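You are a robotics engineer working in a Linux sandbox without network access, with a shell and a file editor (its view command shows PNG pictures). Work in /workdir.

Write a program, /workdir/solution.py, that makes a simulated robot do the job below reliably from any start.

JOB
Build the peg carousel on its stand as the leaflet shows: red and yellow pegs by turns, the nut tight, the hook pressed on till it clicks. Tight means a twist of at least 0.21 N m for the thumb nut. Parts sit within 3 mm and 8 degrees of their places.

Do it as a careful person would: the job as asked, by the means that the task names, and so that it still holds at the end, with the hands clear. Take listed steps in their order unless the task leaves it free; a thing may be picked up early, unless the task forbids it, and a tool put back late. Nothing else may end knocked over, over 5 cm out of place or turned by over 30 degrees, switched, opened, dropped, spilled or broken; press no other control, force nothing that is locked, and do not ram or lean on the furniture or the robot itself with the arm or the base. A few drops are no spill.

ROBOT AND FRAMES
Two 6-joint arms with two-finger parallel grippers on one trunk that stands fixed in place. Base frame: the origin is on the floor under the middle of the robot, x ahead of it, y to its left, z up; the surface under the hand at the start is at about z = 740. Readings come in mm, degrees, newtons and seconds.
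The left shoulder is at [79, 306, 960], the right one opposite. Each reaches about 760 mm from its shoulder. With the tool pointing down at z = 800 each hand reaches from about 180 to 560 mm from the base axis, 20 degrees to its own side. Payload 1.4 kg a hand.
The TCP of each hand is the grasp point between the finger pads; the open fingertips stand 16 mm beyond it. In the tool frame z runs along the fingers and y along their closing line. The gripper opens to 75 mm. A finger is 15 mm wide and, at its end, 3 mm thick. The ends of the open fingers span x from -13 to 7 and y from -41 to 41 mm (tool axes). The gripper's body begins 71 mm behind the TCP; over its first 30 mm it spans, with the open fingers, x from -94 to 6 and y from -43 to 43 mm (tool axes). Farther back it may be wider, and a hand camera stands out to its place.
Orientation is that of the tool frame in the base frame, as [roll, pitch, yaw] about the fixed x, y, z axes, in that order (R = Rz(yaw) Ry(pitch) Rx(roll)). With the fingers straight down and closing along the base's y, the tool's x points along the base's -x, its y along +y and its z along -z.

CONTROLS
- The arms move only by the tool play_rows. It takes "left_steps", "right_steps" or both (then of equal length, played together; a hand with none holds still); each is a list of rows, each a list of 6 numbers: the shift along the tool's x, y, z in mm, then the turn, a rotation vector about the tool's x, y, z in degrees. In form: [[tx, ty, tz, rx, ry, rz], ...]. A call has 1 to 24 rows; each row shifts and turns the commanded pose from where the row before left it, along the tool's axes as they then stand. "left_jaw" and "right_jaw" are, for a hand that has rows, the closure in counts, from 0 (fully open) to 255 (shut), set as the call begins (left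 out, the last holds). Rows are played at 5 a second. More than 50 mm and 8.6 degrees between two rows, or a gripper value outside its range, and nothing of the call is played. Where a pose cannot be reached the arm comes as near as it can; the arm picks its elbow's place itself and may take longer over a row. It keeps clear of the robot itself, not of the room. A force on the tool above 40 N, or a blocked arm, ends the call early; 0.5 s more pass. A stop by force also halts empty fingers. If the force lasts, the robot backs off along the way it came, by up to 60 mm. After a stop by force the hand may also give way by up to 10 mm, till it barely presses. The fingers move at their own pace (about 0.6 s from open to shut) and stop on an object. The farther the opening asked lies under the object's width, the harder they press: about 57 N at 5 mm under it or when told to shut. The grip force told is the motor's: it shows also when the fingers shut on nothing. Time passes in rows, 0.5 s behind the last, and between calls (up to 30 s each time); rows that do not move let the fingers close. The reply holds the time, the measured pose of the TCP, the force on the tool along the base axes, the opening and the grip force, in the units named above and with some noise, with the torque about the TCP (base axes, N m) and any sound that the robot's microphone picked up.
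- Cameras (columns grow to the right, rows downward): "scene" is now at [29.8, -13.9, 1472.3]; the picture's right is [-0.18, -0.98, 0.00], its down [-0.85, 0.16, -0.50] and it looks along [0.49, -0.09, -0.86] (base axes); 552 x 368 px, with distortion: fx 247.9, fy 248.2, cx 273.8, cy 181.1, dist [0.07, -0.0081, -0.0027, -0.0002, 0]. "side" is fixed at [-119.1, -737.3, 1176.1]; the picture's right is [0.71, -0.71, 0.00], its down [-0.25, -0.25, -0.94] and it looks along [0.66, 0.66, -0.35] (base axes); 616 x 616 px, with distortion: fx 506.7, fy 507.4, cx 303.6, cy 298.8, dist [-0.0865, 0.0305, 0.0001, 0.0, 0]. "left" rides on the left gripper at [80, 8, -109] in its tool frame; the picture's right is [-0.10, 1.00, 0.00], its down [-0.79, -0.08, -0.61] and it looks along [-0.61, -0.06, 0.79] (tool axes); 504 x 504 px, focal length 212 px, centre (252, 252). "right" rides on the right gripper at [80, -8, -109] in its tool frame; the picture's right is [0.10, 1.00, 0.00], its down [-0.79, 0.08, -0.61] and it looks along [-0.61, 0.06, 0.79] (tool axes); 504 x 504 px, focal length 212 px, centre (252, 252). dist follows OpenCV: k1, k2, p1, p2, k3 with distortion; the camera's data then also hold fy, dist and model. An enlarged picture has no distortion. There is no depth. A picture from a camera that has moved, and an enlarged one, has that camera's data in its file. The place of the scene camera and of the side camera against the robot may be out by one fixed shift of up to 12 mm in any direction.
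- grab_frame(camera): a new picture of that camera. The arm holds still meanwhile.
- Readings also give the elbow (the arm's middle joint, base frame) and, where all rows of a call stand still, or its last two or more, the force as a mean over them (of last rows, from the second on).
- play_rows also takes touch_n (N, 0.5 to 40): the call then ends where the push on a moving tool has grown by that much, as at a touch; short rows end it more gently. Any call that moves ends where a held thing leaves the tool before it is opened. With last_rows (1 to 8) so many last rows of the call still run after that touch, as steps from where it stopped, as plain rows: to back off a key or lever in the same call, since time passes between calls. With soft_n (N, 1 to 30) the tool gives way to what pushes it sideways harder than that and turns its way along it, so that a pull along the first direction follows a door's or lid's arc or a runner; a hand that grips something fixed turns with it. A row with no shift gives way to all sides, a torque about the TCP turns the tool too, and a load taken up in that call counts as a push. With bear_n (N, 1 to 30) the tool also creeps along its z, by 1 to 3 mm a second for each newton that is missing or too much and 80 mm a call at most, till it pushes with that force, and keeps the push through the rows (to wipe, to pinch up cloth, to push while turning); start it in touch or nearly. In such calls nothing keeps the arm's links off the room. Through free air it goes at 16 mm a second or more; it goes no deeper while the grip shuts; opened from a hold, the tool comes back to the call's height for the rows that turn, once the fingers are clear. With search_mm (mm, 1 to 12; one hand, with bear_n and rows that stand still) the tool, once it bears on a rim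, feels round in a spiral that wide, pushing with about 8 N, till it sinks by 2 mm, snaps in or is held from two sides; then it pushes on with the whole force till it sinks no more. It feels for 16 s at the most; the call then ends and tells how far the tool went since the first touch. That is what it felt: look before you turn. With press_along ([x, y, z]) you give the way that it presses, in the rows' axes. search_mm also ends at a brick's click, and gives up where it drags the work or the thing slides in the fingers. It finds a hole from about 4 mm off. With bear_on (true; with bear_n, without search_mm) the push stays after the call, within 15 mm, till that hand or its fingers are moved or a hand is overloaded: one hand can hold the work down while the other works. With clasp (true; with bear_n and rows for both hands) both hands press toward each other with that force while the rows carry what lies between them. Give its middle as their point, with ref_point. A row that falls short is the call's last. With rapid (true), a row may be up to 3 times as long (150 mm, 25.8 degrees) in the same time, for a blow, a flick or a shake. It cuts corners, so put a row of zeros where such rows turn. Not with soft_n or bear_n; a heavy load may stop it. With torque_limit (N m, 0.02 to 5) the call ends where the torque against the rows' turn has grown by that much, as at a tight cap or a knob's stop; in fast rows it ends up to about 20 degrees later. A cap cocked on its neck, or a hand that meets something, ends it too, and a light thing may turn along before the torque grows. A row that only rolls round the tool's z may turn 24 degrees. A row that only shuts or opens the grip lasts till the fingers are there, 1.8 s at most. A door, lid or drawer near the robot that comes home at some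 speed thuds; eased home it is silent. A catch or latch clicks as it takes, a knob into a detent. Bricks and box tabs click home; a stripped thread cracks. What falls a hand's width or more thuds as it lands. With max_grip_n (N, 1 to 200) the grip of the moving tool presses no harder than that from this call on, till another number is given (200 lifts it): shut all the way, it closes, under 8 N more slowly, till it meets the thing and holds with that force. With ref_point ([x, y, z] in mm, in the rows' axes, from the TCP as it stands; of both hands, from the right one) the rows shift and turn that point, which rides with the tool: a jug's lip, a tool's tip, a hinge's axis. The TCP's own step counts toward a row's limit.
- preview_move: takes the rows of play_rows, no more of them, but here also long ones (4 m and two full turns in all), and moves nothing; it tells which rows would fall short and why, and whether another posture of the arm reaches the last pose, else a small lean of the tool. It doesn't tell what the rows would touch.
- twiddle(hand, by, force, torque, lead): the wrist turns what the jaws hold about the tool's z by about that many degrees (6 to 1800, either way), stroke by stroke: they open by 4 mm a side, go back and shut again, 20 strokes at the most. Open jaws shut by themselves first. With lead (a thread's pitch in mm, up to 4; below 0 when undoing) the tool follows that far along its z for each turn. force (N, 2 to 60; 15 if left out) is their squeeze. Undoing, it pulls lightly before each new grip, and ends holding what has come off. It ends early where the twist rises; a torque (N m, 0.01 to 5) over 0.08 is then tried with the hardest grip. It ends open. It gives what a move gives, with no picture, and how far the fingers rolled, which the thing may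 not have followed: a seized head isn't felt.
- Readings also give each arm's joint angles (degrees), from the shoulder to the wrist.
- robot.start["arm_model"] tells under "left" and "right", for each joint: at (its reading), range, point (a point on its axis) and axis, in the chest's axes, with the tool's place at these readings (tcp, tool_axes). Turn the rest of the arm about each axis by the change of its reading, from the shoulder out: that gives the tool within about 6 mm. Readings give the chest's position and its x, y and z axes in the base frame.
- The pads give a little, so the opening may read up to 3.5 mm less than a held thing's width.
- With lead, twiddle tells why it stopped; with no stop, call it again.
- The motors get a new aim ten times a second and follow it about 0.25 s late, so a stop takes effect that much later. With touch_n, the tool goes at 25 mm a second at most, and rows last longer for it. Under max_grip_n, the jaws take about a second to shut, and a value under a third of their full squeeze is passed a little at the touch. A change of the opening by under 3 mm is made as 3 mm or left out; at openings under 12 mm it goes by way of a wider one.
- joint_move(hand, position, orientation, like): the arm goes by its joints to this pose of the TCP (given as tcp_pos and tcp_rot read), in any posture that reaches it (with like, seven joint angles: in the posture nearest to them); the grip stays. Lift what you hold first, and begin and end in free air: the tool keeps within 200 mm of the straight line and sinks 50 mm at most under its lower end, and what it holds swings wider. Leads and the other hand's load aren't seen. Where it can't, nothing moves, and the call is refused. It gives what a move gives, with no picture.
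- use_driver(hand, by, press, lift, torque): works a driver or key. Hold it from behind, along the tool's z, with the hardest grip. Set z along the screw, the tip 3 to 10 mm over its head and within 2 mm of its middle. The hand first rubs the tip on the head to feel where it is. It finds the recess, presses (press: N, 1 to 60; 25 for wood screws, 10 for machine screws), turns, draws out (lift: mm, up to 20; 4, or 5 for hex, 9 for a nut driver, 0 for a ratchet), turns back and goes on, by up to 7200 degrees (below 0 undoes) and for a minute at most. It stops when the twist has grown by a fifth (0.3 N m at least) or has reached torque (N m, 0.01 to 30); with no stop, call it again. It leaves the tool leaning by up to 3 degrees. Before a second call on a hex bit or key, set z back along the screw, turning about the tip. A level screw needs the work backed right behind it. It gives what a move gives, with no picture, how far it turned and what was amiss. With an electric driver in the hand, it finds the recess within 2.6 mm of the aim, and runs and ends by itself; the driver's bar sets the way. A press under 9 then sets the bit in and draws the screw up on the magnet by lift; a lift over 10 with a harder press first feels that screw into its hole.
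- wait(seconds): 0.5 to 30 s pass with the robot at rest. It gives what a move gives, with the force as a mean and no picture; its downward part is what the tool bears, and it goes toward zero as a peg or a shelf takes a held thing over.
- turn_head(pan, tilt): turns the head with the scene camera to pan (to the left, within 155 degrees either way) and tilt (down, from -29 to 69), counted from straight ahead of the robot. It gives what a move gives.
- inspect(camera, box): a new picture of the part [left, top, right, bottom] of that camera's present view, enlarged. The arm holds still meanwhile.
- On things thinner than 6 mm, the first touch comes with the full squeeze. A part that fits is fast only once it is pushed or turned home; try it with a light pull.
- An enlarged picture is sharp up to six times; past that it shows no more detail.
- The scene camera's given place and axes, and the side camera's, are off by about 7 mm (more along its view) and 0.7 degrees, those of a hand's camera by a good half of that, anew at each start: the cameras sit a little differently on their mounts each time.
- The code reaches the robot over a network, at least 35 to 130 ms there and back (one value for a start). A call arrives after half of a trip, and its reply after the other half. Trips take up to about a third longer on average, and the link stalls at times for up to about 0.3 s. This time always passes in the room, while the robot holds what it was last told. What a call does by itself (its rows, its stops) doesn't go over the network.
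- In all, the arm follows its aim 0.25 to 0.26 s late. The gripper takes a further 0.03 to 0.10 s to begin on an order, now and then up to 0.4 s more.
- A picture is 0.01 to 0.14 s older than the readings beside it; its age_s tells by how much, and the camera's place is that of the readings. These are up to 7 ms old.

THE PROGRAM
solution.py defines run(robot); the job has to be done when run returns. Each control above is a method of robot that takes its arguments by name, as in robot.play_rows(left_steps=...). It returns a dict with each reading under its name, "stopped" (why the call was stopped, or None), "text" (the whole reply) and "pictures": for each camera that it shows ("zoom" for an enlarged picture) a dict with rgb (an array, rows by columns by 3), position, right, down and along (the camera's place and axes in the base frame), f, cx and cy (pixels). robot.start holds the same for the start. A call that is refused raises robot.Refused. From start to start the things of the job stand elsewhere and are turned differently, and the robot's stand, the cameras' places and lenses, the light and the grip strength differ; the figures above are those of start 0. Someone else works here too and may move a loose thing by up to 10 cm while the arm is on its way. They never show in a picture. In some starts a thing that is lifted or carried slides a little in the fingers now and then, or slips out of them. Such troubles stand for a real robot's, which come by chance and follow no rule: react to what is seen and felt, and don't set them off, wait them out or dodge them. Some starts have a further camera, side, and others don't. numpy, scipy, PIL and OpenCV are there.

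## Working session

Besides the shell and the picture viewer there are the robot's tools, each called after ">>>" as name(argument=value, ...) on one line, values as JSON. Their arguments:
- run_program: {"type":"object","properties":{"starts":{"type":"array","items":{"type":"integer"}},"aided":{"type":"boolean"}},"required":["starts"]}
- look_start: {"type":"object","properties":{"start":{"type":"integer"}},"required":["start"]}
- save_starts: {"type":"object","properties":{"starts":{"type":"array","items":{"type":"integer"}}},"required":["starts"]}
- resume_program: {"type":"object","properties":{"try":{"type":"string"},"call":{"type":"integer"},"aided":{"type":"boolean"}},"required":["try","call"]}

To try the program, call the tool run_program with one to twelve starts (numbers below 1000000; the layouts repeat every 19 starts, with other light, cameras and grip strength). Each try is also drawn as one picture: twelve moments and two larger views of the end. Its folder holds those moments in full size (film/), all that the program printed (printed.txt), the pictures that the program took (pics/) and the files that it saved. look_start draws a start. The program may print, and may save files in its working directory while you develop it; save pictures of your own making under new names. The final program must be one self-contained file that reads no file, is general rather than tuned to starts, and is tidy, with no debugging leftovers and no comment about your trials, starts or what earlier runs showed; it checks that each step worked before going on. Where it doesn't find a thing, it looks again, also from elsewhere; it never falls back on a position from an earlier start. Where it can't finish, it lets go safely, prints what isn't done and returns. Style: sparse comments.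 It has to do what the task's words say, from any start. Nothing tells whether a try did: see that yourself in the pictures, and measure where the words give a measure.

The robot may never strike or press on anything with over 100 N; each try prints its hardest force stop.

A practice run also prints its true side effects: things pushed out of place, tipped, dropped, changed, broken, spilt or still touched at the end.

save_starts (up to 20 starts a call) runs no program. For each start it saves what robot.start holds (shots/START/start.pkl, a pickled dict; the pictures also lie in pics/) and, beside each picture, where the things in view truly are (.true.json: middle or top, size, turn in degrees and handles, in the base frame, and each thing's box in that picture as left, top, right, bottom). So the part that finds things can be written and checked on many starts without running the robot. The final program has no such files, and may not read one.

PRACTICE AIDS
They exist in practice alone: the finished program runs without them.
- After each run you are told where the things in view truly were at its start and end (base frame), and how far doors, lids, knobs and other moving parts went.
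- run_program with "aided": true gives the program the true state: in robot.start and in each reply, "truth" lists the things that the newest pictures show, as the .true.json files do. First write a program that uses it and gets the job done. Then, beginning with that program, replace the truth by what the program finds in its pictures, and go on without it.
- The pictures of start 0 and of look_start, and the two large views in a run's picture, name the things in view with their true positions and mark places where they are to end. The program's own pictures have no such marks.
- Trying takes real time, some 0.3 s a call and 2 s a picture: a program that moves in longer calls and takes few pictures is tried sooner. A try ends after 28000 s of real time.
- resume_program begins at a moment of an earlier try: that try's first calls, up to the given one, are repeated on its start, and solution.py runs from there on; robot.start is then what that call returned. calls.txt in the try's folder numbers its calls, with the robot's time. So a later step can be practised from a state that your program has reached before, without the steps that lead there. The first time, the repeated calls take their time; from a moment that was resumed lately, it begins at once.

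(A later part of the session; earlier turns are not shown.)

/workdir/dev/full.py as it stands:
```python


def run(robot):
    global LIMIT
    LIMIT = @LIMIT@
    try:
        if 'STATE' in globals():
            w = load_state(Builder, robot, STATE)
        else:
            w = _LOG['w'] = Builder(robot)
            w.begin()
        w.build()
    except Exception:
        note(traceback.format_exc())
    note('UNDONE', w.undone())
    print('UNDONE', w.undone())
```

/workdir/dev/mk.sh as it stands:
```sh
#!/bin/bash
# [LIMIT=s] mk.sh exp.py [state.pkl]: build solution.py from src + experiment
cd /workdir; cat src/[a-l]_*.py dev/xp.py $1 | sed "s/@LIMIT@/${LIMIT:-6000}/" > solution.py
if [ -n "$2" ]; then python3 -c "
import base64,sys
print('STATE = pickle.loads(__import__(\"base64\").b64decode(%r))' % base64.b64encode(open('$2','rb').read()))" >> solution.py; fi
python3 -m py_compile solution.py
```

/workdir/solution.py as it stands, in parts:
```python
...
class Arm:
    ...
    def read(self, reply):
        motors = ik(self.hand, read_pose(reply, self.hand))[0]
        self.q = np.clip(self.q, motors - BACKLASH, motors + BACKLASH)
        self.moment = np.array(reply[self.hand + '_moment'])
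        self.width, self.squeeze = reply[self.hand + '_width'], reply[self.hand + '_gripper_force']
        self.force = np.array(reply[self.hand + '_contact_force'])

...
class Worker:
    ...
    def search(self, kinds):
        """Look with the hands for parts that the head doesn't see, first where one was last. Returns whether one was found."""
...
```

```bash
cd /workdir && grep -v '#DBG$' src/i_see.py | sed 's/^#FIN//' | sed -n 1,290p
```

```text
# ---------------------------------------------------------------- looking and moving

PARK = {hand: np.array([side * 95, -10, 105, 80, 0, 0.0]) for hand, side in zip(HANDS, (1, -1))}
LIFTS = [np.zeros(6)] + [a * np.array(v) for a in (5, 10, 16, 24, 34) for v in ((0, -1, 0, 0.6, 0, 0), (0, -1.9, 1.5, 0.4, 0, 0))]
RISKY = 9.0
# A hand that watches looks past its fingertips.
GAZE = rot(EX, 15) @ EZ
POSTS = np.array([rot(EZ, yaw) @ rot(EY, -tilt) @ DOWN @ rot(EZ, roll) for yaw in range(0, 360, 15)
                  for tilt in range(15, 76, 15) for roll in range(-90, 91, 45)])
SEARCH_SPOTS = np.array([[x, y, 0.0] for x in (-110, 130) for y in (-380, -130, 130, 380)])


def ease(s):
    s = np.clip(s, 0, 1)
    return s * s * (3 - 2 * s)


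def round_about(points, margin):
    return (np.reshape(points, (-1, 1, 3)) + block(*[(-margin, margin)] * 3)).reshape(-1, 3)


class Worker:
    """Surveys the table, looks with the hands and moves them about."""

    def __init__(self, robot):
        self.rig = Rig(robot)
        self.arms, self.mishaps = self.rig.arms, (Trouble, robot.Refused, ArithmeticError, LookupError, ValueError, cv2.error)
        self.world = self.planner = self.scene = self.head = None
        self.last_seen, self.duds, self.streak, self.rescues = [], {kind: [] for kind in SHAPES}, 0, 0
        self.frame = np.array(robot.start['pictures']['scene']['rgb'].shape[1::-1])
        self.rng = np.random.default_rng(1)

    def other(self, arm):
        return self.arms[OTHER[arm.hand]]

    def begin(self):
        for hand, arm in self.arms.items():
            arm.follow(np.linspace(arm.q, PARK[hand], 17)[1:])
        for pan, tilt in ((0, 57), (20, 52), (-20, 52), (0, 45), (0, 65)):
            self.rig.call('turn_head', pan=pan, tilt=tilt)
            wide = self.rig.picture('scene', [0, 0, *self.frame])
            with contextlib.suppress(Trouble):
                self.rig.kit = find_kit(wide)
                break
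        else:
            raise Trouble('the stand is not seen')
        self.scene = View(wide, inv(self.rig.kit) @ camera_pose(wide))
        white_balance(self.scene)
        self.survey()
        for arm in self.arms.values():
            self.calibrate(arm)

    def scene_view(self):
        """An enlarged picture of the whole work area from the head."""
        wide = self.rig.picture('scene', [0, 0, *self.frame])
        uv = View(wide, self.scene.T).pixel(block(WORK_X, WORK_Y, (TABLE_Z, 80)))
        low, high, tile = np.maximum(uv.min(0), 0), np.minimum(uv.max(0), self.frame), np.array([120, 80])
        counts = np.ceil((high - low - tile) / (tile - 15)).astype(int) + 1
        corners = [np.linspace(a, b, n).astype(int) for a, b, n in zip(low, high - tile, counts)]
        tiles = [self.rig.picture('scene', [x, y, x + tile[0], y + tile[1]]) for x in corners[0] for y in corners[1]]
        others = self.world.bodies()[2:] if self.world else []
        view = View(mosaic(wide, tiles), self.scene.T, self.scene.gains, things=others)
        white_balance(view)
        for anew in (False, True):
            if anew:
                view.T = inv(find_kit(wide)) @ camera_pose(wide)
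            support = fit_camera(view, [(STAND, STILL)], others, inv(view.T)[:3, 3], [(view.T, spread(8, 1))], [10, 6, 3, 2, 2])[1]
            if support > 0.5:
                break
        self.scene = view
        return view

    def follow_kit(self):
        """Take note if the head sees that the kit's board has been shifted."""
        corners, head = rectangle(MAT_X, MAT_Y, 0), inv(self.rig.kit) @ self.head
        rays = apply(inv(self.scene.T), corners) @ head[:3, :3].T
        seen = head[:3, 3] - rays * head[2, 3] / rays[:, 2:]
        if np.linalg.norm(seen - corners, axis=1).max() > 3:
            a, b = corners - corners.mean(0), seen - seen.mean(0)
            R = rot(EZ, np.degrees(np.arctan2(np.cross(a, b)[:, 2].sum(), (a * b).sum())))
            self.rig.kit = self.rig.kit @ pose(R, seen.mean(0) - R @ corners.mean(0))
            self.world.move_kit(self.rig.kit)
            for arm in self.arms.values():
                arm.cal.P[6:8, 6:8] += np.diag([25.0, 25.0])

    def survey(self):
        """Park the hands, check what is built and find all loose parts."""
        for arm in self.arms.values():
            self.park(arm)
        view = self.scene_view()
        if self.world is None:
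            self.world, self.head = World(self.rig.kit, find_clutter(view)), self.rig.kit @ view.T
            self.planner = Planner(self.arms, self.world)
        self.follow_kit()
        world = self.world
        others = [b for b in world.built() if b[0] is not HUB]
        T, _, support = fit_body([view], HUB, world.hub, [(STILL, spread([1.5, 1.5, 0.05], [0.05, 0.05, 20]))], [8, 4, 2], others)
        if support[0] > 0.4:
            world.move_hub(T)
        doubtful = [p for p in world.parts if p.place and not p.fast and not self.shows(view, p)]
        before, world.parts = [p for p in world.parts if not p.place], [p for p in world.parts if p.place]
        self.find_loose(view, before)
        if doubtful:
            for part in doubtful:
                self.check(part)
            before += [p for p in doubtful if not p.place]
            world.parts = [p for p in world.parts if p.place]
            self.find_loose(view, before)

    def find_loose(self, view, before):
        world, hidden = self.world, out_of_bounds(view, self.world.clutter)
        believed = [p for p in before if p.T is not None and not any(same_pose(p.kind, p.T, T) for T in self.duds[p.kind])]
        # A part that lies up on the carousel is easily taken for one on the mat behind it.
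        world.parts += [p for p in believed if p.centre[2] > HUB_TOP - 5 and self.shows(view, p)]
        for kind, count in COUNTS.items():
            old, count = [p for p in before if p.kind == kind and p not in world.parts], count - sum(p.kind == kind for p in world.parts)
            found = find_parts(view, kind, count, world.bodies(), hidden, [p.lay for p in old], self.duds[kind])
            for part in found:
                part.moves = max((p.moves for p in old if np.linalg.norm(apply(p.lay, p.shape.centre) - part.centre) < 25), default=0)
            # What the head doesn't see may be hidden, and is taken to be there till a hand has looked.
            unseen = [p for p in old if p in believed and all(np.linalg.norm(p.centre - new.centre) > 25 for new in found)]
            world.parts += (found + unseen)[:count]
        self.last_seen = before + self.last_seen

    def peek(self, spot):
        """Bring a hand to where it looks at a spot. Returns that hand, or None."""
        arm = self.arms[HANDS[int(apply(self.rig.kit, spot)[1] < 0)]]
        for tilt, roll in itertools.product((-15, 0, 15, 30), self.rng.permutation([-50, 0, 50])):
            q = self.outlook(arm, spot, 220, tilt, roll)
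            if q is not None:
                self.park(self.other(arm))
                arm.jaw(75)
                self.travel(arm, q)
                self.look(arm)
                return arm
        return None

    def search(self, kinds):
        """Look with the hands for parts that the head doesn't see, first where one was last. Returns whether one was found."""
        world = self.world
        spots = [apply(p.lay, p.shape.centre) for p in self.last_seen if p.kind in kinds]
        vacant = [spot for n, spot in enumerate(spots) if all(np.linalg.norm(spot - other) > 40 for other in spots[:n])]
        for spot in vacant[:3] + list(self.rng.permutation(SEARCH_SPOTS)):
            arm = self.peek(spot)
            if not arm:
                continue
            view = self.hand_view(arm, [92, 92, 412, 412])
            hidden = out_of_bounds(view, world.clutter)
            found = [part for kind in kinds for part in
                     find_parts(view, kind, COUNTS[kind] - sum(p.kind == kind for p in world.parts), world.bodies(), hidden,
                                [p.lay for p in self.last_seen if p.kind == kind][:6], self.duds[kind])
                     if balanced(*part.body, world.bodies())]
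            if found:
                world.parts += found
                return True
        for kind in kinds:
            self.duds[kind].clear()
        return False

    def shows(self, view, part):
        """Whether the head sees a part in its place."""
        T, _, support = fit_body([view], part.shape, part.T, [(part.T, spread(1.5, 3))], [5, 2.5], self.world.bodies(part))
        off = np.linalg.norm(view.pixel(apply(T, part.shape.corners)) - view.pixel(apply(part.T, part.shape.corners)), axis=1).max()
        return support[0] > 0.45 and off < 5

    def check(self, part):
        """Look at a built part with both hands."""
        eyes, across = [], ORIGIN
        for arm in self.arms.values():
            if self.watch(arm, apply(part.T, SKINS[part.shape][::20]), self.world.bodies(part), across):
                eyes.append(arm)
                across = part.centre - (arm.tool() @ arm.mount)[:3, 3]
        self.sits(part, eyes)
        for arm in eyes:
            self.park(arm)

    def caught(self, kind, T):
        """Whether the stud has hold of a part at a pose, so that lifting it would take the carousel along."""
        x, y, z = apply(inv(self.world.hub), T[:3, 3])
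        return np.hypot(x, y) < 6 and (kind == 'nut' or kind == 'hook' and self.rig.clicks > 0) and -4 < z - STACK[kind] < 13

    def sits(self, part, eyes):
        """Whether a part sits in its place, as some hands see it. If not, it counts as loose again."""
        views = self.anchored(eyes, part.place, apply(part.T, part.shape.corners), [part.body], part)
        support, T, _ = self.locate(views, part.shape, part.T, doubt_of([1.5, 1.5, 2.5], 3), lambda _: self.world.bodies(part))
        off = offset_from(T, part.T, part.shape.centre)
        if part.kind not in ('arm', *PEGS):
            off[5] = 0
        play = 1.4 if part.kind in (*PEGS, 'hook', 'nut') else 1.0
        if support > 0.5 and np.linalg.norm(off[:3]) < 2.0 * play and np.linalg.norm(off[3:]) < 5 * play:
            return True
        if self.caught(part.kind, T) and (support > 0.5 or part.fast):
            return True
        part.place, part.fast = None, False
        if support > 0.5:
            part.T = part.lay = T
        return False

    def socket(self, place):
        """The part that takes a peg, or None."""
        return next((p for p in self.world.parts if place and place[0] in PEGS and p.place == ('arm', place[1])), None)

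    def anchored(self, eyes, place, points, hiding, *without):
        """Enlarged views of some points and of what bears a place, with their cameras put right against that."""
        world, base = self.world, self.socket(place)
        if not place:
            return [self.zoom(arm, round_about(points, 10)) for arm in eyes]
        if base:
            shape, T, doubt = base.shape, base.T, doubt_of([0.7, 1.0, 0.4], [0.4, 0.4, 1.0], base.T)
        else:
            shape, T, doubt = HUB, world.hub, doubt_of([0.8, 0.8, 0.1], [0.1, 0.1, 2.0])
        views = [self.zoom(arm, round_about(np.r_[points, apply(T, shape.corners)], 6)) for arm in eyes]
        hiding = hiding + [b for b in world.bodies(base, *without) if b[0] is not HUB or base]
        support, X, fits = self.locate(views, shape, T, doubt, lambda _: hiding, 1.3)
        if support > 0.4:
            for view, (seen, met, shown) in zip(views, fits):
                if met > 0.42 and shown > 0.3:
                    view.T = X @ inv(seen) @ view.T
            if base:
                base.T = X
            else:
                world.move_hub(X)
        return views

    def locate(self, views, shape, T, doubt, hiding, error=0.25):
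        """The pose near T that suits all views best. Returns its edge support, the pose and each view's own fit."""
        views, best = [view.shaded(shape.solids[0].colour) for view in views], (-NEVER, 0.0, T, [])
        for attempt in range(14 * bool(views)):
            jolt = self.rng.multivariate_normal(np.zeros(6), doubt) * (attempt >= len(views)) * (1 + attempt / 10)
            first = attempt % len(views)
            X, fits = fuse(views[first:] + views[:first], shape, T, doubt * (1 + 2 * jolt.any()),
                           nudged(T, jolt, apply(T, shape.centre)), hiding, error)
            fits, off = [fits[view] for view in views], offset_from(X, T, shape.centre)
            support, shown = np.array([fit[1:] for fit in fits]).T
            worth = shown @ (support - 0.4) - 0.004 * off @ np.linalg.solve(doubt, off)
            if worth > best[0] + 0.02:
                best = (worth, shown @ support / max(shown.sum(), 0.5), X, fits)
                weakest = support[shown > 0.3].min(initial=1)
            if weakest > 0.75 - attempt / 60:
                break
        return best[1:]

    def refit(self, part, views, info):
        """Fit a part's pose anew, if the views show it well enough."""
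        views, px = [view.shaded(COLOURS[part.kind]) for view in views], window(views[-1], part.centre, 1)[2]
        T, _, support = fit_body(views, part.shape, part.T, [(part.T, info)],
                                 np.clip(np.array([4, 2, 1]) * px, 2.5, 20), self.world.bodies(part))
        if support[0] > 0.4:
            part.T = T
        return support[0] > 0.4

    # ---- hand cameras

    def hand_view(self, arm, box=None):
        other, held = self.other(arm), [(a.held.shape, a.load()) for a in self.arms.values() if a.held]
        return View(self.rig.picture(arm.hand, box), arm.tool() @ arm.mount, arm.gains, gripper_bodies(inv(arm.mount), arm.width),
                    gripper_bodies(other.tool(), other.width) + [(CAMERA, other.tool())], self.world.bodies() + held)

    def zoom(self, arm, points):
        """An enlarged picture of some points."""
        f, middle, full = arm.lens
        C = apply(inv(arm.tool() @ arm.mount), points)
        uv = np.clip(f * C[:, :2] / np.maximum(C[:, 2:], 1) + middle, 0, full)
        size = int(np.clip(np.ptp(uv, axis=0).max() + 8, full / 5, full))
        corner = np.clip((uv.min(0) + uv.max(0) - size) / 2, 0, full - size).astype(int)
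        return self.hand_view(arm, [*corner, *(corner + size)])

    def look(self, arm):
        """Find where a hand truly is from the stand in its picture. Returns whether enough of that was in view."""
        kit, world = self.rig.kit, self.world
        covariance = arm.cal.expect(arm.q, kit)
        view = self.hand_view(arm)
        arm.gains = white_balance(view)
        expected, sigma, tcp = view.T, np.sqrt(np.diag(covariance)), inv(arm.mount)[:3, 3]
        doubt = view.f * (np.linalg.norm(sigma[:3]) / 200 + np.radians(np.linalg.norm(sigma[3:])))
        reaches = [r for r in (22, 14, 9) if r < 2 * doubt] + [6, 4, 2.5]
        other, best = self.other(arm), (0.0, 0.0, None, None)
        hiding = [p.body for p in world.loose()] + ([(other.held.shape, other.load())] if other.held else [])
        view.blind += [(arm.held.shape, inv(arm.grip @ arm.mount))] if arm.held else []
        for attempt in range(16):
            if attempt in (1, 5):
                covariance = arm.cal.expect(arm.q, kit, 2.0 if attempt == 1 else 4.0)
                reaches = [16, 10, 6, 4, 2.5] if attempt == 1 else [28, 18, 12, 6, 4, 2.5]
            jolt = self.rng.multivariate_normal(np.zeros(6), covariance) * (attempt > 1) * (1 + 0.05 * attempt)
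            view.T = nudged(expected, jolt, arm.tool()[:3, 3])
            info, support, count = fit_camera(view, world.built(), hiding, tcp, [(expected, np.linalg.inv(covariance))], reaches)
            off = offset_from(view.T, expected, tcp)
            worth = support - 0.003 * max(off @ np.linalg.solve(covariance, off) - 12, 0)
```

```bash
cd /workdir && cat > dev/lint.py <<'E'
import ast,collections,re
src=open('/workdir/solution.py').read();t=ast.parse(src)
loads=collections.Counter(n.id for n in ast.walk(t) if isinstance(n,ast.Name) and isinstance(n.ctx,ast.Load))
attrs=collections.Counter(n.attr for n in ast.walk(t) if isinstance(n,ast.Attribute) and isinstance(n.ctx,ast.Load))
for n in ast.walk(t):
    if isinstance(n,(ast.FunctionDef,ast.ClassDef)) and not loads[n.name] and not attrs[n.name] and not n.name.startswith('__'): print('unused def',n.name)
    if isinstance(n,ast.FunctionDef):
        l={m.id for m in ast.walk(n) if isinstance(m,ast.Name) and isinstance(m.ctx,ast.Load)}|{m.target.id for m in ast.walk(n) if isinstance(m,ast.AugAssign) and isinstance(m.target,ast.Name)}
        s={m.id for m in ast.walk(n) if isinstance(m,ast.Name) and isinstance(m.ctx,ast.Store)}|{a.arg for a in n.args.args}
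        u=s-l-{'_','self','cls'}
        if u: print('unused local',n.name,u)
for n in t.body:
    if isinstance(n,ast.Assign):
        for m in ast.walk(n):
            if isinstance(m,ast.Name) and isinstance(m.ctx,ast.Store) and not loads[m.id] and m.id!='_': print('unused global',m.id)
    if isinstance(n,(ast.Import,ast.ImportFrom)):
        for a in n.names:
            if not loads[(a.asname or a.name).split('.')[0]]: print('unused import',a.name)
st={n.attr for n in ast.walk(t) if isinstance(n,ast.Attribute) and isinstance(n.ctx,ast.Store)}
print('unread attrs',st-set(attrs))
print([ (i+1,l.strip()[:60]) for i,l in enumerate(src.split('\n')) if re.search(r'\bnote\(|DBG|FIN\b|open\(|pickle|truth|print\(',l)])
print('longest',max(map(len,src.split('\n'))))
E
python3 dev/lint.py; cp -r src dev/src_045; LIMIT=7000 dev/mk.sh dev/full.py
```

```text
unused def run
unread attrs {'t'}
[(3205, "print('Giving up:', trouble)"), (3207, "print('Not done: ' + ', '.join(builder.undone()) if builder.")]
longest 140
```

>>> run_program(starts=[166,185,145,152,153,135,136,137,138,148,149,150])

```text
start 166: the program ran to its end; ended at 2001 s after 1298 calls; force stops 0; side effects: none; picture: runs/045_start166/film.png
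truly, at the start (base frame, mm): carousel arm middle [425.0, 216.0, 763.0], turned -90.0 degrees; carousel arm middle [499.0, 263.0, 760.0], turned 111.0 degrees; carousel arm middle [566.0, 76.0, 755.0], turned -21.0 degrees; carousel arm middle [563.0, 216.0, 763.0], turned -90.0 degrees; carousel arm middle [609.0, 216.0, 763.0], turned -90.0 degrees; carousel arm middle [711.0, 178.0, 759.0], turned -109.0 degrees; hub cover middle [675.0, -337.0, 757.0], turned 167.0 degrees; red hanging peg middle [504.0, -163.0, 781.0], turned 48.0 degrees; red hanging peg middle [535.0, -319.0, 781.0], turned -147.0 degrees; red hanging peg middle [505.0, -370.0, 787.0], turned -90.0 degrees; yellow hanging peg middle [460.0, -256.0, 781.0], turned 106.0 degrees; yellow hanging peg middle [376.0, -322.0, 758.0], turned -180.0 degrees; yellow hanging peg middle [464.0, -359.0, 781.0], turned -103.0 degrees; thumb nut middle [643.0, -216.0, 754.0], turned -58.0 degrees; swivel hook middle [628.0, -156.0, 756.0], turned -153.0 degrees
truly, at the end (base frame, mm): carousel arm middle [559.0, -129.0, 811.0], turned -90.0 degrees; carousel arm middle [562.0, 28.0, 811.0], turned 89.0 degrees; carousel arm middle [627.0, -91.0, 811.0], turned -31.0 degrees; carousel arm middle [493.0, -9.0, 811.0], turned 149.0 degrees; carousel arm middle [491.0, -87.0, 811.0], turned -151.0 degrees; carousel arm middle [629.0, -12.0, 811.0], turned 30.0 degrees; hub cover middle [560.0, -50.0, 830.0], turned -136.0 degrees; red hanging peg middle [558.0, -173.0, 800.0], turned 89.0 degrees; red hanging peg middle [668.0, 11.0, 800.0], turned -150.0 degrees; red hanging peg middle [455.0, 14.0, 800.0], turned -31.0 degrees; yellow hanging peg middle [666.0, -114.0, 800.0], turned 150.0 degrees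; yellow hanging peg middle [562.0, 74.0, 800.0], turned 89.0 degrees; yellow hanging peg middle [451.0, -109.0, 800.0], turned 29.0 degrees; thumb nut middle [560.0, -50.0, 843.0], turned -47.0 degrees; swivel hook middle [560.0, -50.0, 891.0], turned -30.0 degrees
UNDONE []

start 185: the program ran to its end; ended at 2120 s after 1462 calls; force stops 0; side effects: none; picture: runs/045_start185/film.png
truly, at the start (base frame, mm): carousel arm middle [425.0, 216.0, 763.0], turned -90.0 degrees; carousel arm middle [499.0, 263.0, 760.0], turned 111.0 degrees; carousel arm middle [566.0, 76.0, 755.0], turned -21.0 degrees; carousel arm middle [563.0, 216.0, 763.0], turned -90.0 degrees; carousel arm middle [609.0, 216.0, 763.0], turned -90.0 degrees; carousel arm middle [711.0, 178.0, 759.0], turned -109.0 degrees; hub cover middle [675.0, -337.0, 757.0], turned 167.0 degrees; red hanging peg middle [504.0, -163.0, 781.0], turned 48.0 degrees; red hanging peg middle [535.0, -319.0, 781.0], turned -147.0 degrees; red hanging peg middle [505.0, -370.0, 787.0], turned -90.0 degrees; yellow hanging peg middle [460.0, -256.0, 781.0], turned 106.0 degrees; yellow hanging peg middle [376.0, -322.0, 758.0], turned -180.0 degrees; yellow hanging peg middle [464.0, -359.0, 781.0], turned -103.0 degrees; thumb nut middle [643.0, -216.0, 754.0], turned -58.0 degrees; swivel hook middle [628.0, -156.0, 756.0], turned -153.0 degrees; carousel hub middle [560.0, -50.0, 828.0], turned -90.0 degrees
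truly, at the end (base frame, mm): carousel arm middle [628.0, -12.0, 811.0], turned 30.0 degrees; carousel arm middle [561.0, 29.0, 811.0], turned 89.0 degrees; carousel arm middle [627.0, -91.0, 811.0], turned -32.0 degrees; carousel arm middle [559.0, -129.0, 811.0], turned -90.0 degrees; carousel arm middle [491.0, -88.0, 811.0], turned -150.0 degrees; carousel arm middle [492.0, -10.0, 811.0], turned 150.0 degrees; hub cover middle [560.0, -50.0, 830.0], turned 145.0 degrees; red hanging peg middle [454.0, 13.0, 800.0], turned 150.0 degrees; red hanging peg middle [668.0, 10.0, 800.0], turned -149.0 degrees; red hanging peg middle [558.0, -174.0, 800.0], turned -91.0 degrees; yellow hanging peg middle [665.0, -115.0, 800.0], turned 148.0 degrees; yellow hanging peg middle [563.0, 73.0, 800.0], turned 89.0 degrees; yellow hanging peg middle [452.0, -111.0, 800.0], turned -151.0 degrees; thumb nut middle [560.0, -50.0, 843.0], turned -49.0 degrees; swivel hook middle [560.0, -50.0, 891.0], turned -31.0 degrees
UNDONE []

start 145: the program ran to its end; ended at 2375 s after 1597 calls; force stops 0; side effects: none; picture: runs/045_start145/film.png
truly, at the start (base frame, mm): carousel arm middle [425.0, 266.0, 763.0], turned -90.0 degrees; carousel arm middle [471.0, 266.0, 763.0], turned -90.0 degrees; carousel arm middle [539.0, 160.0, 755.0], turned -70.0 degrees; carousel arm middle [657.0, 119.0, 755.0], turned 133.0 degrees; carousel arm middle [588.0, 361.0, 755.0], turned 19.0 degrees; carousel arm middle [720.0, 285.0, 752.0], turned 70.0 degrees; hub cover middle [793.0, -302.0, 748.0], turned 47.0 degrees; red hanging peg middle [503.0, -170.0, 781.0], turned 170.0 degrees; red hanging peg middle [460.0, -267.0, 781.0], turned -90.0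 degrees; red hanging peg middle [526.0, -363.0, 781.0], turned -175.0 degrees; yellow hanging peg middle [428.0, -155.0, 781.0], turned 104.0 degrees; yellow hanging peg middle [391.0, -277.0, 781.0], turned -111.0 degrees; yellow hanging peg middle [434.0, -368.0, 781.0], turned 99.0 degrees; thumb nut middle [595.0, -120.0, 754.0], turned -119.0 degrees; swivel hook middle [559.0, -197.0, 757.0], turned 159.0 degrees; carousel hub middle [560.0, 0.0, 828.0], turned -90.0 degrees
truly, at the end (base frame, mm): carousel arm middle [628.0, -41.0, 811.0], turned -31.0 degrees; carousel arm middle [561.0, 79.0, 811.0], turned 90.0 degrees; carousel arm middle [629.0, 38.0, 811.0], turned 30.0 degrees; carousel arm middle [493.0, 41.0, 811.0], turned 149.0 degrees; carousel arm middle [558.0, -78.0, 811.0], turned -92.0 degrees; carousel arm middle [492.0, -38.0, 811.0], turned -151.0 degrees; hub cover middle [560.0, 1.0, 830.0], turned 51.0 degrees; red hanging peg middle [454.0, 64.0, 800.0], turned 149.0 degrees; red hanging peg middle [557.0, -123.0, 800.0], turned -92.0 degrees; red hanging peg middle [668.0, 60.0, 800.0], turned -151.0 degrees; yellow hanging peg middle [562.0, 124.0, 800.0], turned 89.0 degrees; yellow hanging peg middle [452.0, -60.0, 800.0], turned -152.0 degrees; yellow hanging peg middle [665.0, -64.0, 800.0], turned -31.0 degrees; thumb nut middle [560.0, 0.0, 843.0], turned 91.0 degrees; swivel hook middle [560.0, 0.0, 891.0], turned 148.0 degrees
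UNDONE []

start 152: the program ran to its end; ended at 1994 s after 1367 calls; force stops 0; side effects: none; picture: runs/045_start152/film.png
truly, at the start (base frame, mm): carousel arm middle [470.0, 165.0, 755.0], turned 10.0 degrees; carousel arm middle [483.0, 28.0, 755.0], turned -145.0 degrees; carousel arm middle [469.0, 256.0, 755.0], turned -5.0 degrees; carousel arm middle [563.0, 166.0, 763.0], turned -90.0 degrees; carousel arm middle [645.0, 45.0, 755.0], turned 10.0 degrees; carousel arm middle [703.0, 194.0, 759.0], turned 171.0 degrees; hub cover middle [656.0, -406.0, 757.0], turned 117.0 degrees; red hanging peg middle [484.0, -290.0, 786.0], turned 47.0 degrees; red hanging peg middle [505.0, -370.0, 787.0], turned -90.0 degrees; red hanging peg middle [538.0, -471.0, 781.0], turned 113.0 degrees; yellow hanging peg middle [435.0, -320.0, 787.0], turned -90.0 degrees; yellow hanging peg middle [415.0, -414.0, 786.0], turned -43.0 degrees; yellow hanging peg middle [433.0, -481.0, 781.0], turned -95.0 degrees; thumb nut middle [618.0, -190.0, 754.0], turned 139.0 degrees; swivel hook middle [580.0, -300.0, 789.0], turned -90.0 degrees; carousel hub middle [560.0, -100.0, 828.0], turned -90.0 degrees
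truly, at the end (base frame, mm): carousel arm middle [561.0, -21.0, 811.0], turned 90.0 degrees; carousel arm middle [628.0, -62.0, 811.0], turned 30.0 degrees; carousel arm middle [558.0, -179.0, 811.0], turned -91.0 degrees; carousel arm middle [491.0, -138.0, 811.0], turned -150.0 degrees; carousel arm middle [627.0, -141.0, 811.0], turned -32.0 degrees; carousel arm middle [493.0, -60.0, 811.0], turned 149.0 degrees; hub cover middle [561.0, -100.0, 830.0], turned 96.0 degrees; red hanging peg middle [558.0, -223.0, 800.0], turned 89.0 degrees; red hanging peg middle [667.0, -39.0, 800.0], turned -147.0 degrees; red hanging peg middle [455.0, -36.0, 800.0], turned 149.0 degrees; yellow hanging peg middle [561.0, 24.0, 800.0], turned -91.0 degrees; yellow hanging peg middle [665.0, -165.0, 800.0], turned -32.0 degrees; yellow hanging peg middle [452.0, -160.0, 800.0], turned 30.0 degrees; thumb nut middle [560.0, -100.0, 843.0], turned 132.0 degrees; swivel hook middle [560.0, -100.0, 891.0], turned -151.0 degrees
UNDONE []

start 153: the program ran to its end; ended at 1858 s after 1240 calls; force stops 0; side effects: none; picture: runs/045_start153/film.png
truly, at the start (base frame, mm): carousel arm middle [375.0, 166.0, 763.0], turned -90.0 degrees; carousel arm middle [507.0, 264.0, 755.0], turned 80.0 degrees; carousel arm middle [428.0, 28.0, 755.0], turned 158.0 degrees; carousel arm middle [604.0, 32.0, 755.0], turned 108.0 degrees; carousel arm middle [559.0, 166.0, 763.0], turned -90.0 degrees; carousel arm middle [633.0, 169.0, 762.0], turned -120.0 degrees; hub cover middle [653.0, -416.0, 757.0], turned 11.0 degrees; red hanging peg middle [480.0, -263.0, 781.0], turned -1.0 degrees; red hanging peg middle [505.0, -351.0, 781.0], turned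 27.0 degrees; red hanging peg middle [514.0, -432.0, 781.0], turned -90.0 degrees; yellow hanging peg middle [439.0, -238.0, 781.0], turned 43.0 degrees; yellow hanging peg middle [360.0, -375.0, 781.0], turned -81.0 degrees; yellow hanging peg middle [358.0, -413.0, 781.0], turned -159.0 degrees; thumb nut middle [588.0, -279.0, 754.0], turned -133.0 degrees; swivel hook middle [569.0, -199.0, 756.0], turned -168.0 degrees; carousel hub middle [510.0, -100.0, 828.0], turned -90.0 degrees
truly, at the end (base frame, mm): carousel arm middle [579.0, -62.0, 811.0], turned 29.0 degrees; carousel arm middle [509.0, -179.0, 811.0], turned -90.0 degrees; carousel arm middle [577.0, -141.0, 811.0], turned -32.0 degrees; carousel arm middle [443.0, -59.0, 811.0], turned 149.0 degrees; carousel arm middle [511.0, -21.0, 811.0], turned 89.0 degrees; carousel arm middle [441.0, -138.0, 811.0], turned -151.0 degrees; hub cover middle [511.0, -100.0, 830.0], turned 10.0 degrees; red hanging peg middle [619.0, -40.0, 800.0], turned -151.0 degrees; red hanging peg middle [508.0, -223.0, 800.0], turned 89.0 degrees; red hanging peg middle [405.0, -36.0, 800.0], turned -31.0 degrees; yellow hanging peg middle [402.0, -159.0, 800.0], turned 29.0 degrees; yellow hanging peg middle [512.0, 24.0, 800.0], turned -90.0 degrees; yellow hanging peg middle [615.0, -164.0, 800.0], turned 149.0 degrees; thumb nut middle [510.0, -100.0, 843.0], turned -115.0 degrees; swivel hook middle [510.0, -100.0, 891.0], turned 128.0 degrees
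UNDONE []

start 135: the program ran to its end; ended at 2014 s after 1355 calls; force stops 0; side effects: none; picture: runs/045_start135/film.png
truly, at the start (base frame, mm): carousel arm middle [461.0, 113.0, 755.0], turned -87.0 degrees; carousel arm middle [463.0, 330.0, 758.0], turned 87.0 degrees; carousel arm middle [538.0, 262.0, 763.0], turned -79.0 degrees; carousel arm middle [660.0, 295.0, 763.0], turned 142.0 degrees; carousel arm middle [564.0, 146.0, 755.0], turned 162.0 degrees; carousel arm middle [652.0, 150.0, 755.0], turned -92.0 degrees; hub cover middle [623.0, -317.0, 757.0], turned 103.0 degrees; red hanging peg middle [478.0, -190.0, 781.0], turned -134.0 degrees; red hanging peg middle [505.0, -270.0, 787.0], turned -90.0 degrees; red hanging peg middle [532.0, -389.0, 781.0], turned -82.0 degrees; yellow hanging peg middle [408.0, -196.0, 781.0], turned 49.0 degrees; yellow hanging peg middle [462.0, -277.0, 781.0], turned -4.0 degrees; yellow hanging peg middle [413.0, -359.0, 781.0], turned -4.0 degrees; thumb nut middle [625.0, -170.0, 754.0], turned -170.0 degrees; swivel hook middle [557.0, -222.0, 757.0], turned -175.0 degrees; carousel hub middle [560.0, 0.0, 828.0], turned -90.0 degrees
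truly, at the end (base frame, mm): carousel arm middle [627.0, -42.0, 811.0], turned -32.0 degrees; carousel arm middle [559.0, -79.0, 811.0], turned -90.0 degrees; carousel arm middle [561.0, 78.0, 811.0], turned 90.0 degrees; carousel arm middle [493.0, 40.0, 811.0], turned 150.0 degrees; carousel arm middle [629.0, 38.0, 811.0], turned 30.0 degrees; carousel arm middle [492.0, -39.0, 811.0], turned -150.0 degrees; hub cover middle [560.0, 0.0, 830.0], turned 102.0 degrees; red hanging peg middle [560.0, -124.0, 800.0], turned -93.0 degrees; red hanging peg middle [668.0, 60.0, 800.0], turned -151.0 degrees; red hanging peg middle [454.0, 63.0, 800.0], turned -31.0 degrees; yellow hanging peg middle [561.0, 123.0, 800.0], turned 89.0 degrees; yellow hanging peg middle [453.0, -60.0, 800.0], turned 29.0 degrees; yellow hanging peg middle [665.0, -65.0, 800.0], turned -32.0 degrees; thumb nut middle [560.0, 0.0, 843.0], turned -138.0 degrees; swivel hook middle [560.0, 0.0, 891.0], turned 148.0 degrees
UNDONE []

start 136: the program ran to its end; ended at 1946 s after 1291 calls; force stops 0; side effects: none; picture: runs/045_start136/film.png
truly, at the start (base frame, mm): carousel arm middle [376.0, 141.0, 755.0], turned -179.0 degrees; carousel arm middle [539.0, 372.0, 755.0], turned 1.0 degrees; carousel arm middle [467.0, 266.0, 763.0], turned -90.0 degrees; carousel arm middle [674.0, 322.0, 750.0], turned 112.0 degrees; carousel arm middle [381.0, 278.0, 763.0], turned 151.0 degrees; carousel arm middle [597.0, 145.0, 755.0], turned -137.0 degrees; hub cover middle [648.0, -304.0, 757.0], turned -160.0 degrees; red hanging peg middle [436.0, -168.0, 781.0], turned -150.0 degrees; red hanging peg middle [499.0, -279.0, 781.0], turned 83.0 degrees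; red hanging peg middle [502.0, -360.0, 781.0], turned 97.0 degrees; yellow hanging peg middle [368.0, -191.0, 787.0], turned 101.0 degrees; yellow hanging peg middle [385.0, -270.0, 787.0], turned -90.0 degrees; yellow hanging peg middle [387.0, -367.0, 781.0], turned 171.0 degrees; thumb nut middle [552.0, -213.0, 754.0], turned 174.0 degrees; swivel hook middle [519.0, -135.0, 756.0], turned -33.0 degrees; carousel hub middle [510.0, 0.0, 828.0], turned -90.0 degrees
truly, at the end (base frame, mm): carousel arm middle [579.0, 38.0, 811.0], turned 29.0 degrees; carousel arm middle [508.0, -79.0, 811.0], turned -91.0 degrees; carousel arm middle [577.0, -41.0, 811.0], turned -31.0 degrees; carousel arm middle [441.0, -39.0, 811.0], turned -150.0 degrees; carousel arm middle [510.0, 79.0, 811.0], turned 90.0 degrees; carousel arm middle [442.0, 40.0, 811.0], turned 150.0 degrees; hub cover middle [510.0, 0.0, 830.0], turned -179.0 degrees; red hanging peg middle [618.0, 60.0, 800.0], turned -152.0 degrees; red hanging peg middle [508.0, -123.0, 800.0], turned 90.0 degrees; red hanging peg middle [403.0, 62.0, 800.0], turned 150.0 degrees; yellow hanging peg middle [402.0, -61.0, 800.0], turned -151.0 degrees; yellow hanging peg middle [616.0, -64.0, 800.0], turned -28.0 degrees; yellow hanging peg middle [511.0, 123.0, 800.0], turned 89.0 degrees; thumb nut middle [510.0, 0.0, 843.0], turned 162.0 degrees; swivel hook middle [510.0, 0.0, 891.0], turned 149.0 degrees
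UNDONE []

start 137: the program ran to its end; ended at 2213 s after 1353 calls; force stops 0; side effects: none; picture: runs/045_start137/film.png
truly, at the start (base frame, mm): carousel arm middle [388.0, 225.0, 755.0], turned -98.0 degrees; carousel arm middle [642.0, 404.0, 752.0], turned -3.0 degrees; carousel arm middle [436.0, 184.0, 755.0], turned 91.0 degrees; carousel arm middle [605.0, 161.0, 755.0], turned 63.0 degrees; carousel arm middle [504.0, 364.0, 762.0], turned -57.0 degrees; carousel arm middle [386.0, 408.0, 755.0], turned 178.0 degrees; hub cover middle [565.0, -266.0, 757.0], turned 50.0 degrees; red hanging peg middle [494.0, -148.0, 781.0], turned -29.0 degrees; red hanging peg middle [455.0, -220.0, 787.0], turned -90.0 degrees; red hanging peg middle [455.0, -270.0, 787.0], turned -90.0 degrees; yellow hanging peg middle [400.0, -184.0, 786.0], turned 90.0 degrees; yellow hanging peg middle [385.0, -220.0, 787.0], turned -90.0 degrees; yellow hanging peg middle [370.0, -333.0, 781.0], turned -99.0 degrees; thumb nut middle [569.0, -40.0, 754.0], turned 88.0 degrees; swivel hook middle [530.0, -94.0, 756.0], turned -66.0 degrees
truly, at the end (base frame, mm): carousel arm middle [577.0, 9.0, 811.0], turned -31.0 degrees; carousel arm middle [442.0, 11.0, 811.0], turned -150.0 degrees; carousel arm middle [579.0, 88.0, 811.0], turned 30.0 degrees; carousel arm middle [443.0, 91.0, 811.0], turned 149.0 degrees; carousel arm middle [508.0, -29.0, 811.0], turned -92.0 degrees; carousel arm middle [511.0, 128.0, 811.0], turned 90.0 degrees; hub cover middle [510.0, 50.0, 830.0], turned 50.0 degrees; red hanging peg middle [507.0, -73.0, 800.0], turned 88.0 degrees; red hanging peg middle [618.0, 110.0, 800.0], turned -152.0 degrees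; red hanging peg middle [404.0, 115.0, 800.0], turned -31.0 degrees; yellow hanging peg middle [511.0, 173.0, 800.0], turned 88.0 degrees; yellow hanging peg middle [615.0, -14.0, 800.0], turned -31.0 degrees; yellow hanging peg middle [403.0, -11.0, 800.0], turned -150.0 degrees; thumb nut middle [510.0, 50.0, 843.0], turned 24.0 degrees; swivel hook middle [510.0, 50.0, 891.0], turned 149.0 degrees
UNDONE []

start 138: the program ran to its end; ended at 1492 s after 1010 calls; force stops 0; side effects: none; picture: runs/045_start138/film.png
truly, at the start (base frame, mm): carousel arm middle [325.0, 466.0, 763.0], turned -90.0 degrees; carousel arm middle [371.0, 466.0, 763.0], turned -90.0 degrees; carousel arm middle [512.0, 512.0, 762.0], turned -87.0 degrees; carousel arm middle [525.0, 357.0, 755.0], turned 1.0 degrees; carousel arm middle [356.0, 358.0, 755.0], turned 23.0 degrees; carousel arm middle [609.0, 548.0, 750.0], turned -100.0 degrees; hub cover middle [621.0, -96.0, 755.0], turned 118.0 degrees; red hanging peg middle [397.0, 50.0, 781.0], turned -35.0 degrees; red hanging peg middle [444.0, -56.0, 781.0], turned -56.0 degrees; red hanging peg middle [379.0, -138.0, 781.0], turned 116.0 degrees; yellow hanging peg middle [356.0, 54.0, 781.0], turned 149.0 degrees; yellow hanging peg middle [280.0, -63.0, 781.0], turned 1.0 degrees; yellow hanging peg middle [288.0, -134.0, 781.0], turned 13.0 degrees; thumb nut middle [513.0, 28.0, 754.0], turned 73.0 degrees; swivel hook middle [499.0, 76.0, 756.0], turned -20.0 degrees; carousel hub middle [460.0, 200.0, 828.0], turned -90.0 degrees
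truly, at the end (base frame, mm): carousel arm middle [463.0, 278.0, 811.0], turned 88.0 degrees; carousel arm middle [460.0, 121.0, 811.0], turned -90.0 degrees; carousel arm middle [394.0, 241.0, 811.0], turned 148.0 degrees; carousel arm middle [529.0, 238.0, 811.0], turned 29.0 degrees; carousel arm middle [528.0, 159.0, 811.0], turned -31.0 degrees; carousel arm middle [392.0, 161.0, 811.0], turned -150.0 degrees; hub cover middle [460.0, 199.0, 830.0], turned 120.0 degrees; red hanging peg middle [355.0, 264.0, 800.0], turned -32.0 degrees; red hanging peg middle [459.0, 76.0, 800.0], turned -91.0 degrees; red hanging peg middle [569.0, 259.0, 800.0], turned 29.0 degrees; yellow hanging peg middle [464.0, 324.0, 800.0], turned -92.0 degrees; yellow hanging peg middle [566.0, 135.0, 800.0], turned -31.0 degrees; yellow hanging peg middle [353.0, 139.0, 800.0], turned 30.0 degrees; thumb nut middle [461.0, 200.0, 843.0], turned 91.0 degrees; swivel hook middle [461.0, 200.0, 891.0], turned 148.0 degrees
UNDONE []

start 148: the program ran to its end; ended at 1717 s after 1085 calls; force stops 0; side effects: none; picture: runs/045_start148/film.png
truly, at the start (base frame, mm): carousel arm middle [374.0, 311.0, 755.0], turned -178.0 degrees; carousel arm middle [378.0, 415.0, 763.0], turned -90.0 degrees; carousel arm middle [467.0, 416.0, 763.0], turned -90.0 degrees; carousel arm middle [519.0, 304.0, 755.0], turned 152.0 degrees; carousel arm middle [546.0, 448.0, 763.0], turned -80.0 degrees; carousel arm middle [632.0, 450.0, 758.0], turned 132.0 degrees; hub cover middle [743.0, -130.0, 748.0], turned 72.0 degrees; red hanging peg middle [466.0, -16.0, 781.0], turned 10.0 degrees; red hanging peg middle [506.0, -147.0, 781.0], turned 54.0 degrees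; red hanging peg middle [455.0, -170.0, 787.0], turned -90.0 degrees; yellow hanging peg middle [365.0, -26.0, 781.0], turned -56.0 degrees; yellow hanging peg middle [336.0, -100.0, 781.0], turned -15.0 degrees; yellow hanging peg middle [421.0, -208.0, 781.0], turned -89.0 degrees; thumb nut middle [586.0, -68.0, 754.0], turned -124.0 degrees; swivel hook middle [560.0, 52.0, 756.0], turned 97.0 degrees
truly, at the end (base frame, mm): carousel arm middle [576.0, 108.0, 811.0], turned -32.0 degrees; carousel arm middle [511.0, 228.0, 811.0], turned 90.0 degrees; carousel arm middle [509.0, 71.0, 811.0], turned -90.0 degrees; carousel arm middle [579.0, 188.0, 811.0], turned 30.0 degrees; carousel arm middle [443.0, 190.0, 811.0], turned 149.0 degrees; carousel arm middle [441.0, 112.0, 811.0], turned -150.0 degrees; hub cover middle [511.0, 150.0, 830.0], turned 77.0 degrees; red hanging peg middle [405.0, 214.0, 800.0], turned 149.0 degrees; red hanging peg middle [508.0, 25.0, 800.0], turned 89.0 degrees; red hanging peg middle [619.0, 210.0, 800.0], turned -151.0 degrees; yellow hanging peg middle [614.0, 83.0, 800.0], turned 149.0 degrees; yellow hanging peg middle [402.0, 90.0, 800.0], turned 29.0 degrees; yellow hanging peg middle [512.0, 273.0, 800.0], turned -91.0 degrees; thumb nut middle [510.0, 150.0, 843.0], turned -32.0 degrees; swivel hook middle [510.0, 150.0, 891.0], turned 167.0 degrees
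UNDONE []

start 149: the program ran to its end; ended at 2124 s after 1276 calls; force stops 0; side effects: none; picture: runs/045_start149/film.png
truly, at the start (base frame, mm): carousel arm middle [521.0, 160.0, 755.0], turned 6.0 degrees; carousel arm middle [425.0, 249.0, 762.0], turned 145.0 degrees; carousel arm middle [646.0, 121.0, 755.0], turned -74.0 degrees; carousel arm middle [473.0, 366.0, 755.0], turned -177.0 degrees; carousel arm middle [566.0, 253.0, 763.0], turned 30.0 degrees; carousel arm middle [671.0, 320.0, 762.0], turned -93.0 degrees; hub cover middle [635.0, -300.0, 757.0], turned -90.0 degrees; red hanging peg middle [489.0, -149.0, 781.0], turned -17.0 degrees; red hanging peg middle [537.0, -264.0, 781.0], turned -23.0 degrees; red hanging peg middle [554.0, -353.0, 781.0], turned -63.0 degrees; yellow hanging peg middle [458.0, -231.0, 781.0], turned 9.0 degrees; yellow hanging peg middle [392.0, -247.0, 781.0], turned -67.0 degrees; yellow hanging peg middle [435.0, -320.0, 787.0], turned -90.0 degrees; thumb nut middle [650.0, -200.0, 754.0], turned -90.0 degrees; swivel hook middle [630.0, -107.0, 756.0], turned 166.0 degrees; carousel hub middle [560.0, 0.0, 828.0], turned -90.0 degrees
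truly, at the end (base frame, mm): carousel arm middle [628.0, 38.0, 811.0], turned 30.0 degrees; carousel arm middle [558.0, -79.0, 811.0], turned -91.0 degrees; carousel arm middle [492.0, -39.0, 811.0], turned -150.0 degrees; carousel arm middle [562.0, 78.0, 811.0], turned 89.0 degrees; carousel arm middle [627.0, -41.0, 811.0], turned -31.0 degrees; carousel arm middle [493.0, 40.0, 811.0], turned 150.0 degrees; hub cover middle [560.0, 0.0, 830.0], turned -55.0 degrees; red hanging peg middle [557.0, -124.0, 800.0], turned -91.0 degrees; red hanging peg middle [668.0, 61.0, 800.0], turned 29.0 degrees; red hanging peg middle [455.0, 63.0, 800.0], turned -32.0 degrees; yellow hanging peg middle [564.0, 123.0, 800.0], turned 88.0 degrees; yellow hanging peg middle [453.0, -60.0, 800.0], turned 29.0 degrees; yellow hanging peg middle [666.0, -64.0, 800.0], turned -31.0 degrees; thumb nut middle [560.0, 0.0, 843.0], turned -115.0 degrees; swivel hook middle [560.0, 0.0, 891.0], turned -31.0 degrees
UNDONE []

start 150: the program ran to its end; ended at 1663 s after 1007 calls; force stops 0; side effects: none; picture: runs/045_start150/film.png
truly, at the start (base frame, mm): carousel arm middle [275.0, 516.0, 763.0], turned -90.0 degrees; carousel arm middle [366.0, 388.0, 755.0], turned 32.0 degrees; carousel arm middle [367.0, 516.0, 763.0], turned -90.0 degrees; carousel arm middle [524.0, 518.0, 754.0], turned -17.0 degrees; carousel arm middle [447.0, 622.0, 755.0], turned 11.0 degrees; carousel arm middle [483.0, 413.0, 755.0], turned 106.0 degrees; hub cover middle [673.0, 0.0, 748.0], turned 19.0 degrees; red hanging peg middle [331.0, 26.0, 757.0], turned -173.0 degrees; red hanging peg middle [410.0, -49.0, 781.0], turned -59.0 degrees; red hanging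 peg middle [355.0, -70.0, 787.0], turned -90.0 degrees; yellow hanging peg middle [260.0, 69.0, 781.0], turned 176.0 degrees; yellow hanging peg middle [242.0, -23.0, 781.0], turned -163.0 degrees; yellow hanging peg middle [266.0, -106.0, 786.0], turned -48.0 degrees; thumb nut middle [494.0, 108.0, 754.0], turned -59.0 degrees; swivel hook middle [428.0, 145.0, 756.0], turned 112.0 degrees; carousel hub middle [410.0, 250.0, 828.0], turned -90.0 degrees
truly, at the end (base frame, mm): carousel arm middle [341.0, 212.0, 811.0], turned -151.0 degrees; carousel arm middle [478.0, 210.0, 811.0], turned -30.0 degrees; carousel arm middle [409.0, 171.0, 811.0], turned -90.0 degrees; carousel arm middle [343.0, 291.0, 811.0], turned 149.0 degrees; carousel arm middle [411.0, 329.0, 811.0], turned 90.0 degrees; carousel arm middle [479.0, 288.0, 811.0], turned 30.0 degrees; hub cover middle [410.0, 250.0, 830.0], turned 78.0 degrees; red hanging peg middle [518.0, 310.0, 800.0], turned -151.0 degrees; red hanging peg middle [305.0, 314.0, 800.0], turned -31.0 degrees; red hanging peg middle [409.0, 127.0, 800.0], turned -91.0 degrees; yellow hanging peg middle [412.0, 374.0, 800.0], turned -92.0 degrees; yellow hanging peg middle [303.0, 190.0, 800.0], turned -152.0 degrees; yellow hanging peg middle [516.0, 187.0, 800.0], turned 149.0 degrees; thumb nut middle [410.0, 250.0, 843.0], turned -7.0 degrees; swivel hook middle [410.0, 250.0, 891.0], turned 149.0 degrees
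UNDONE []
```

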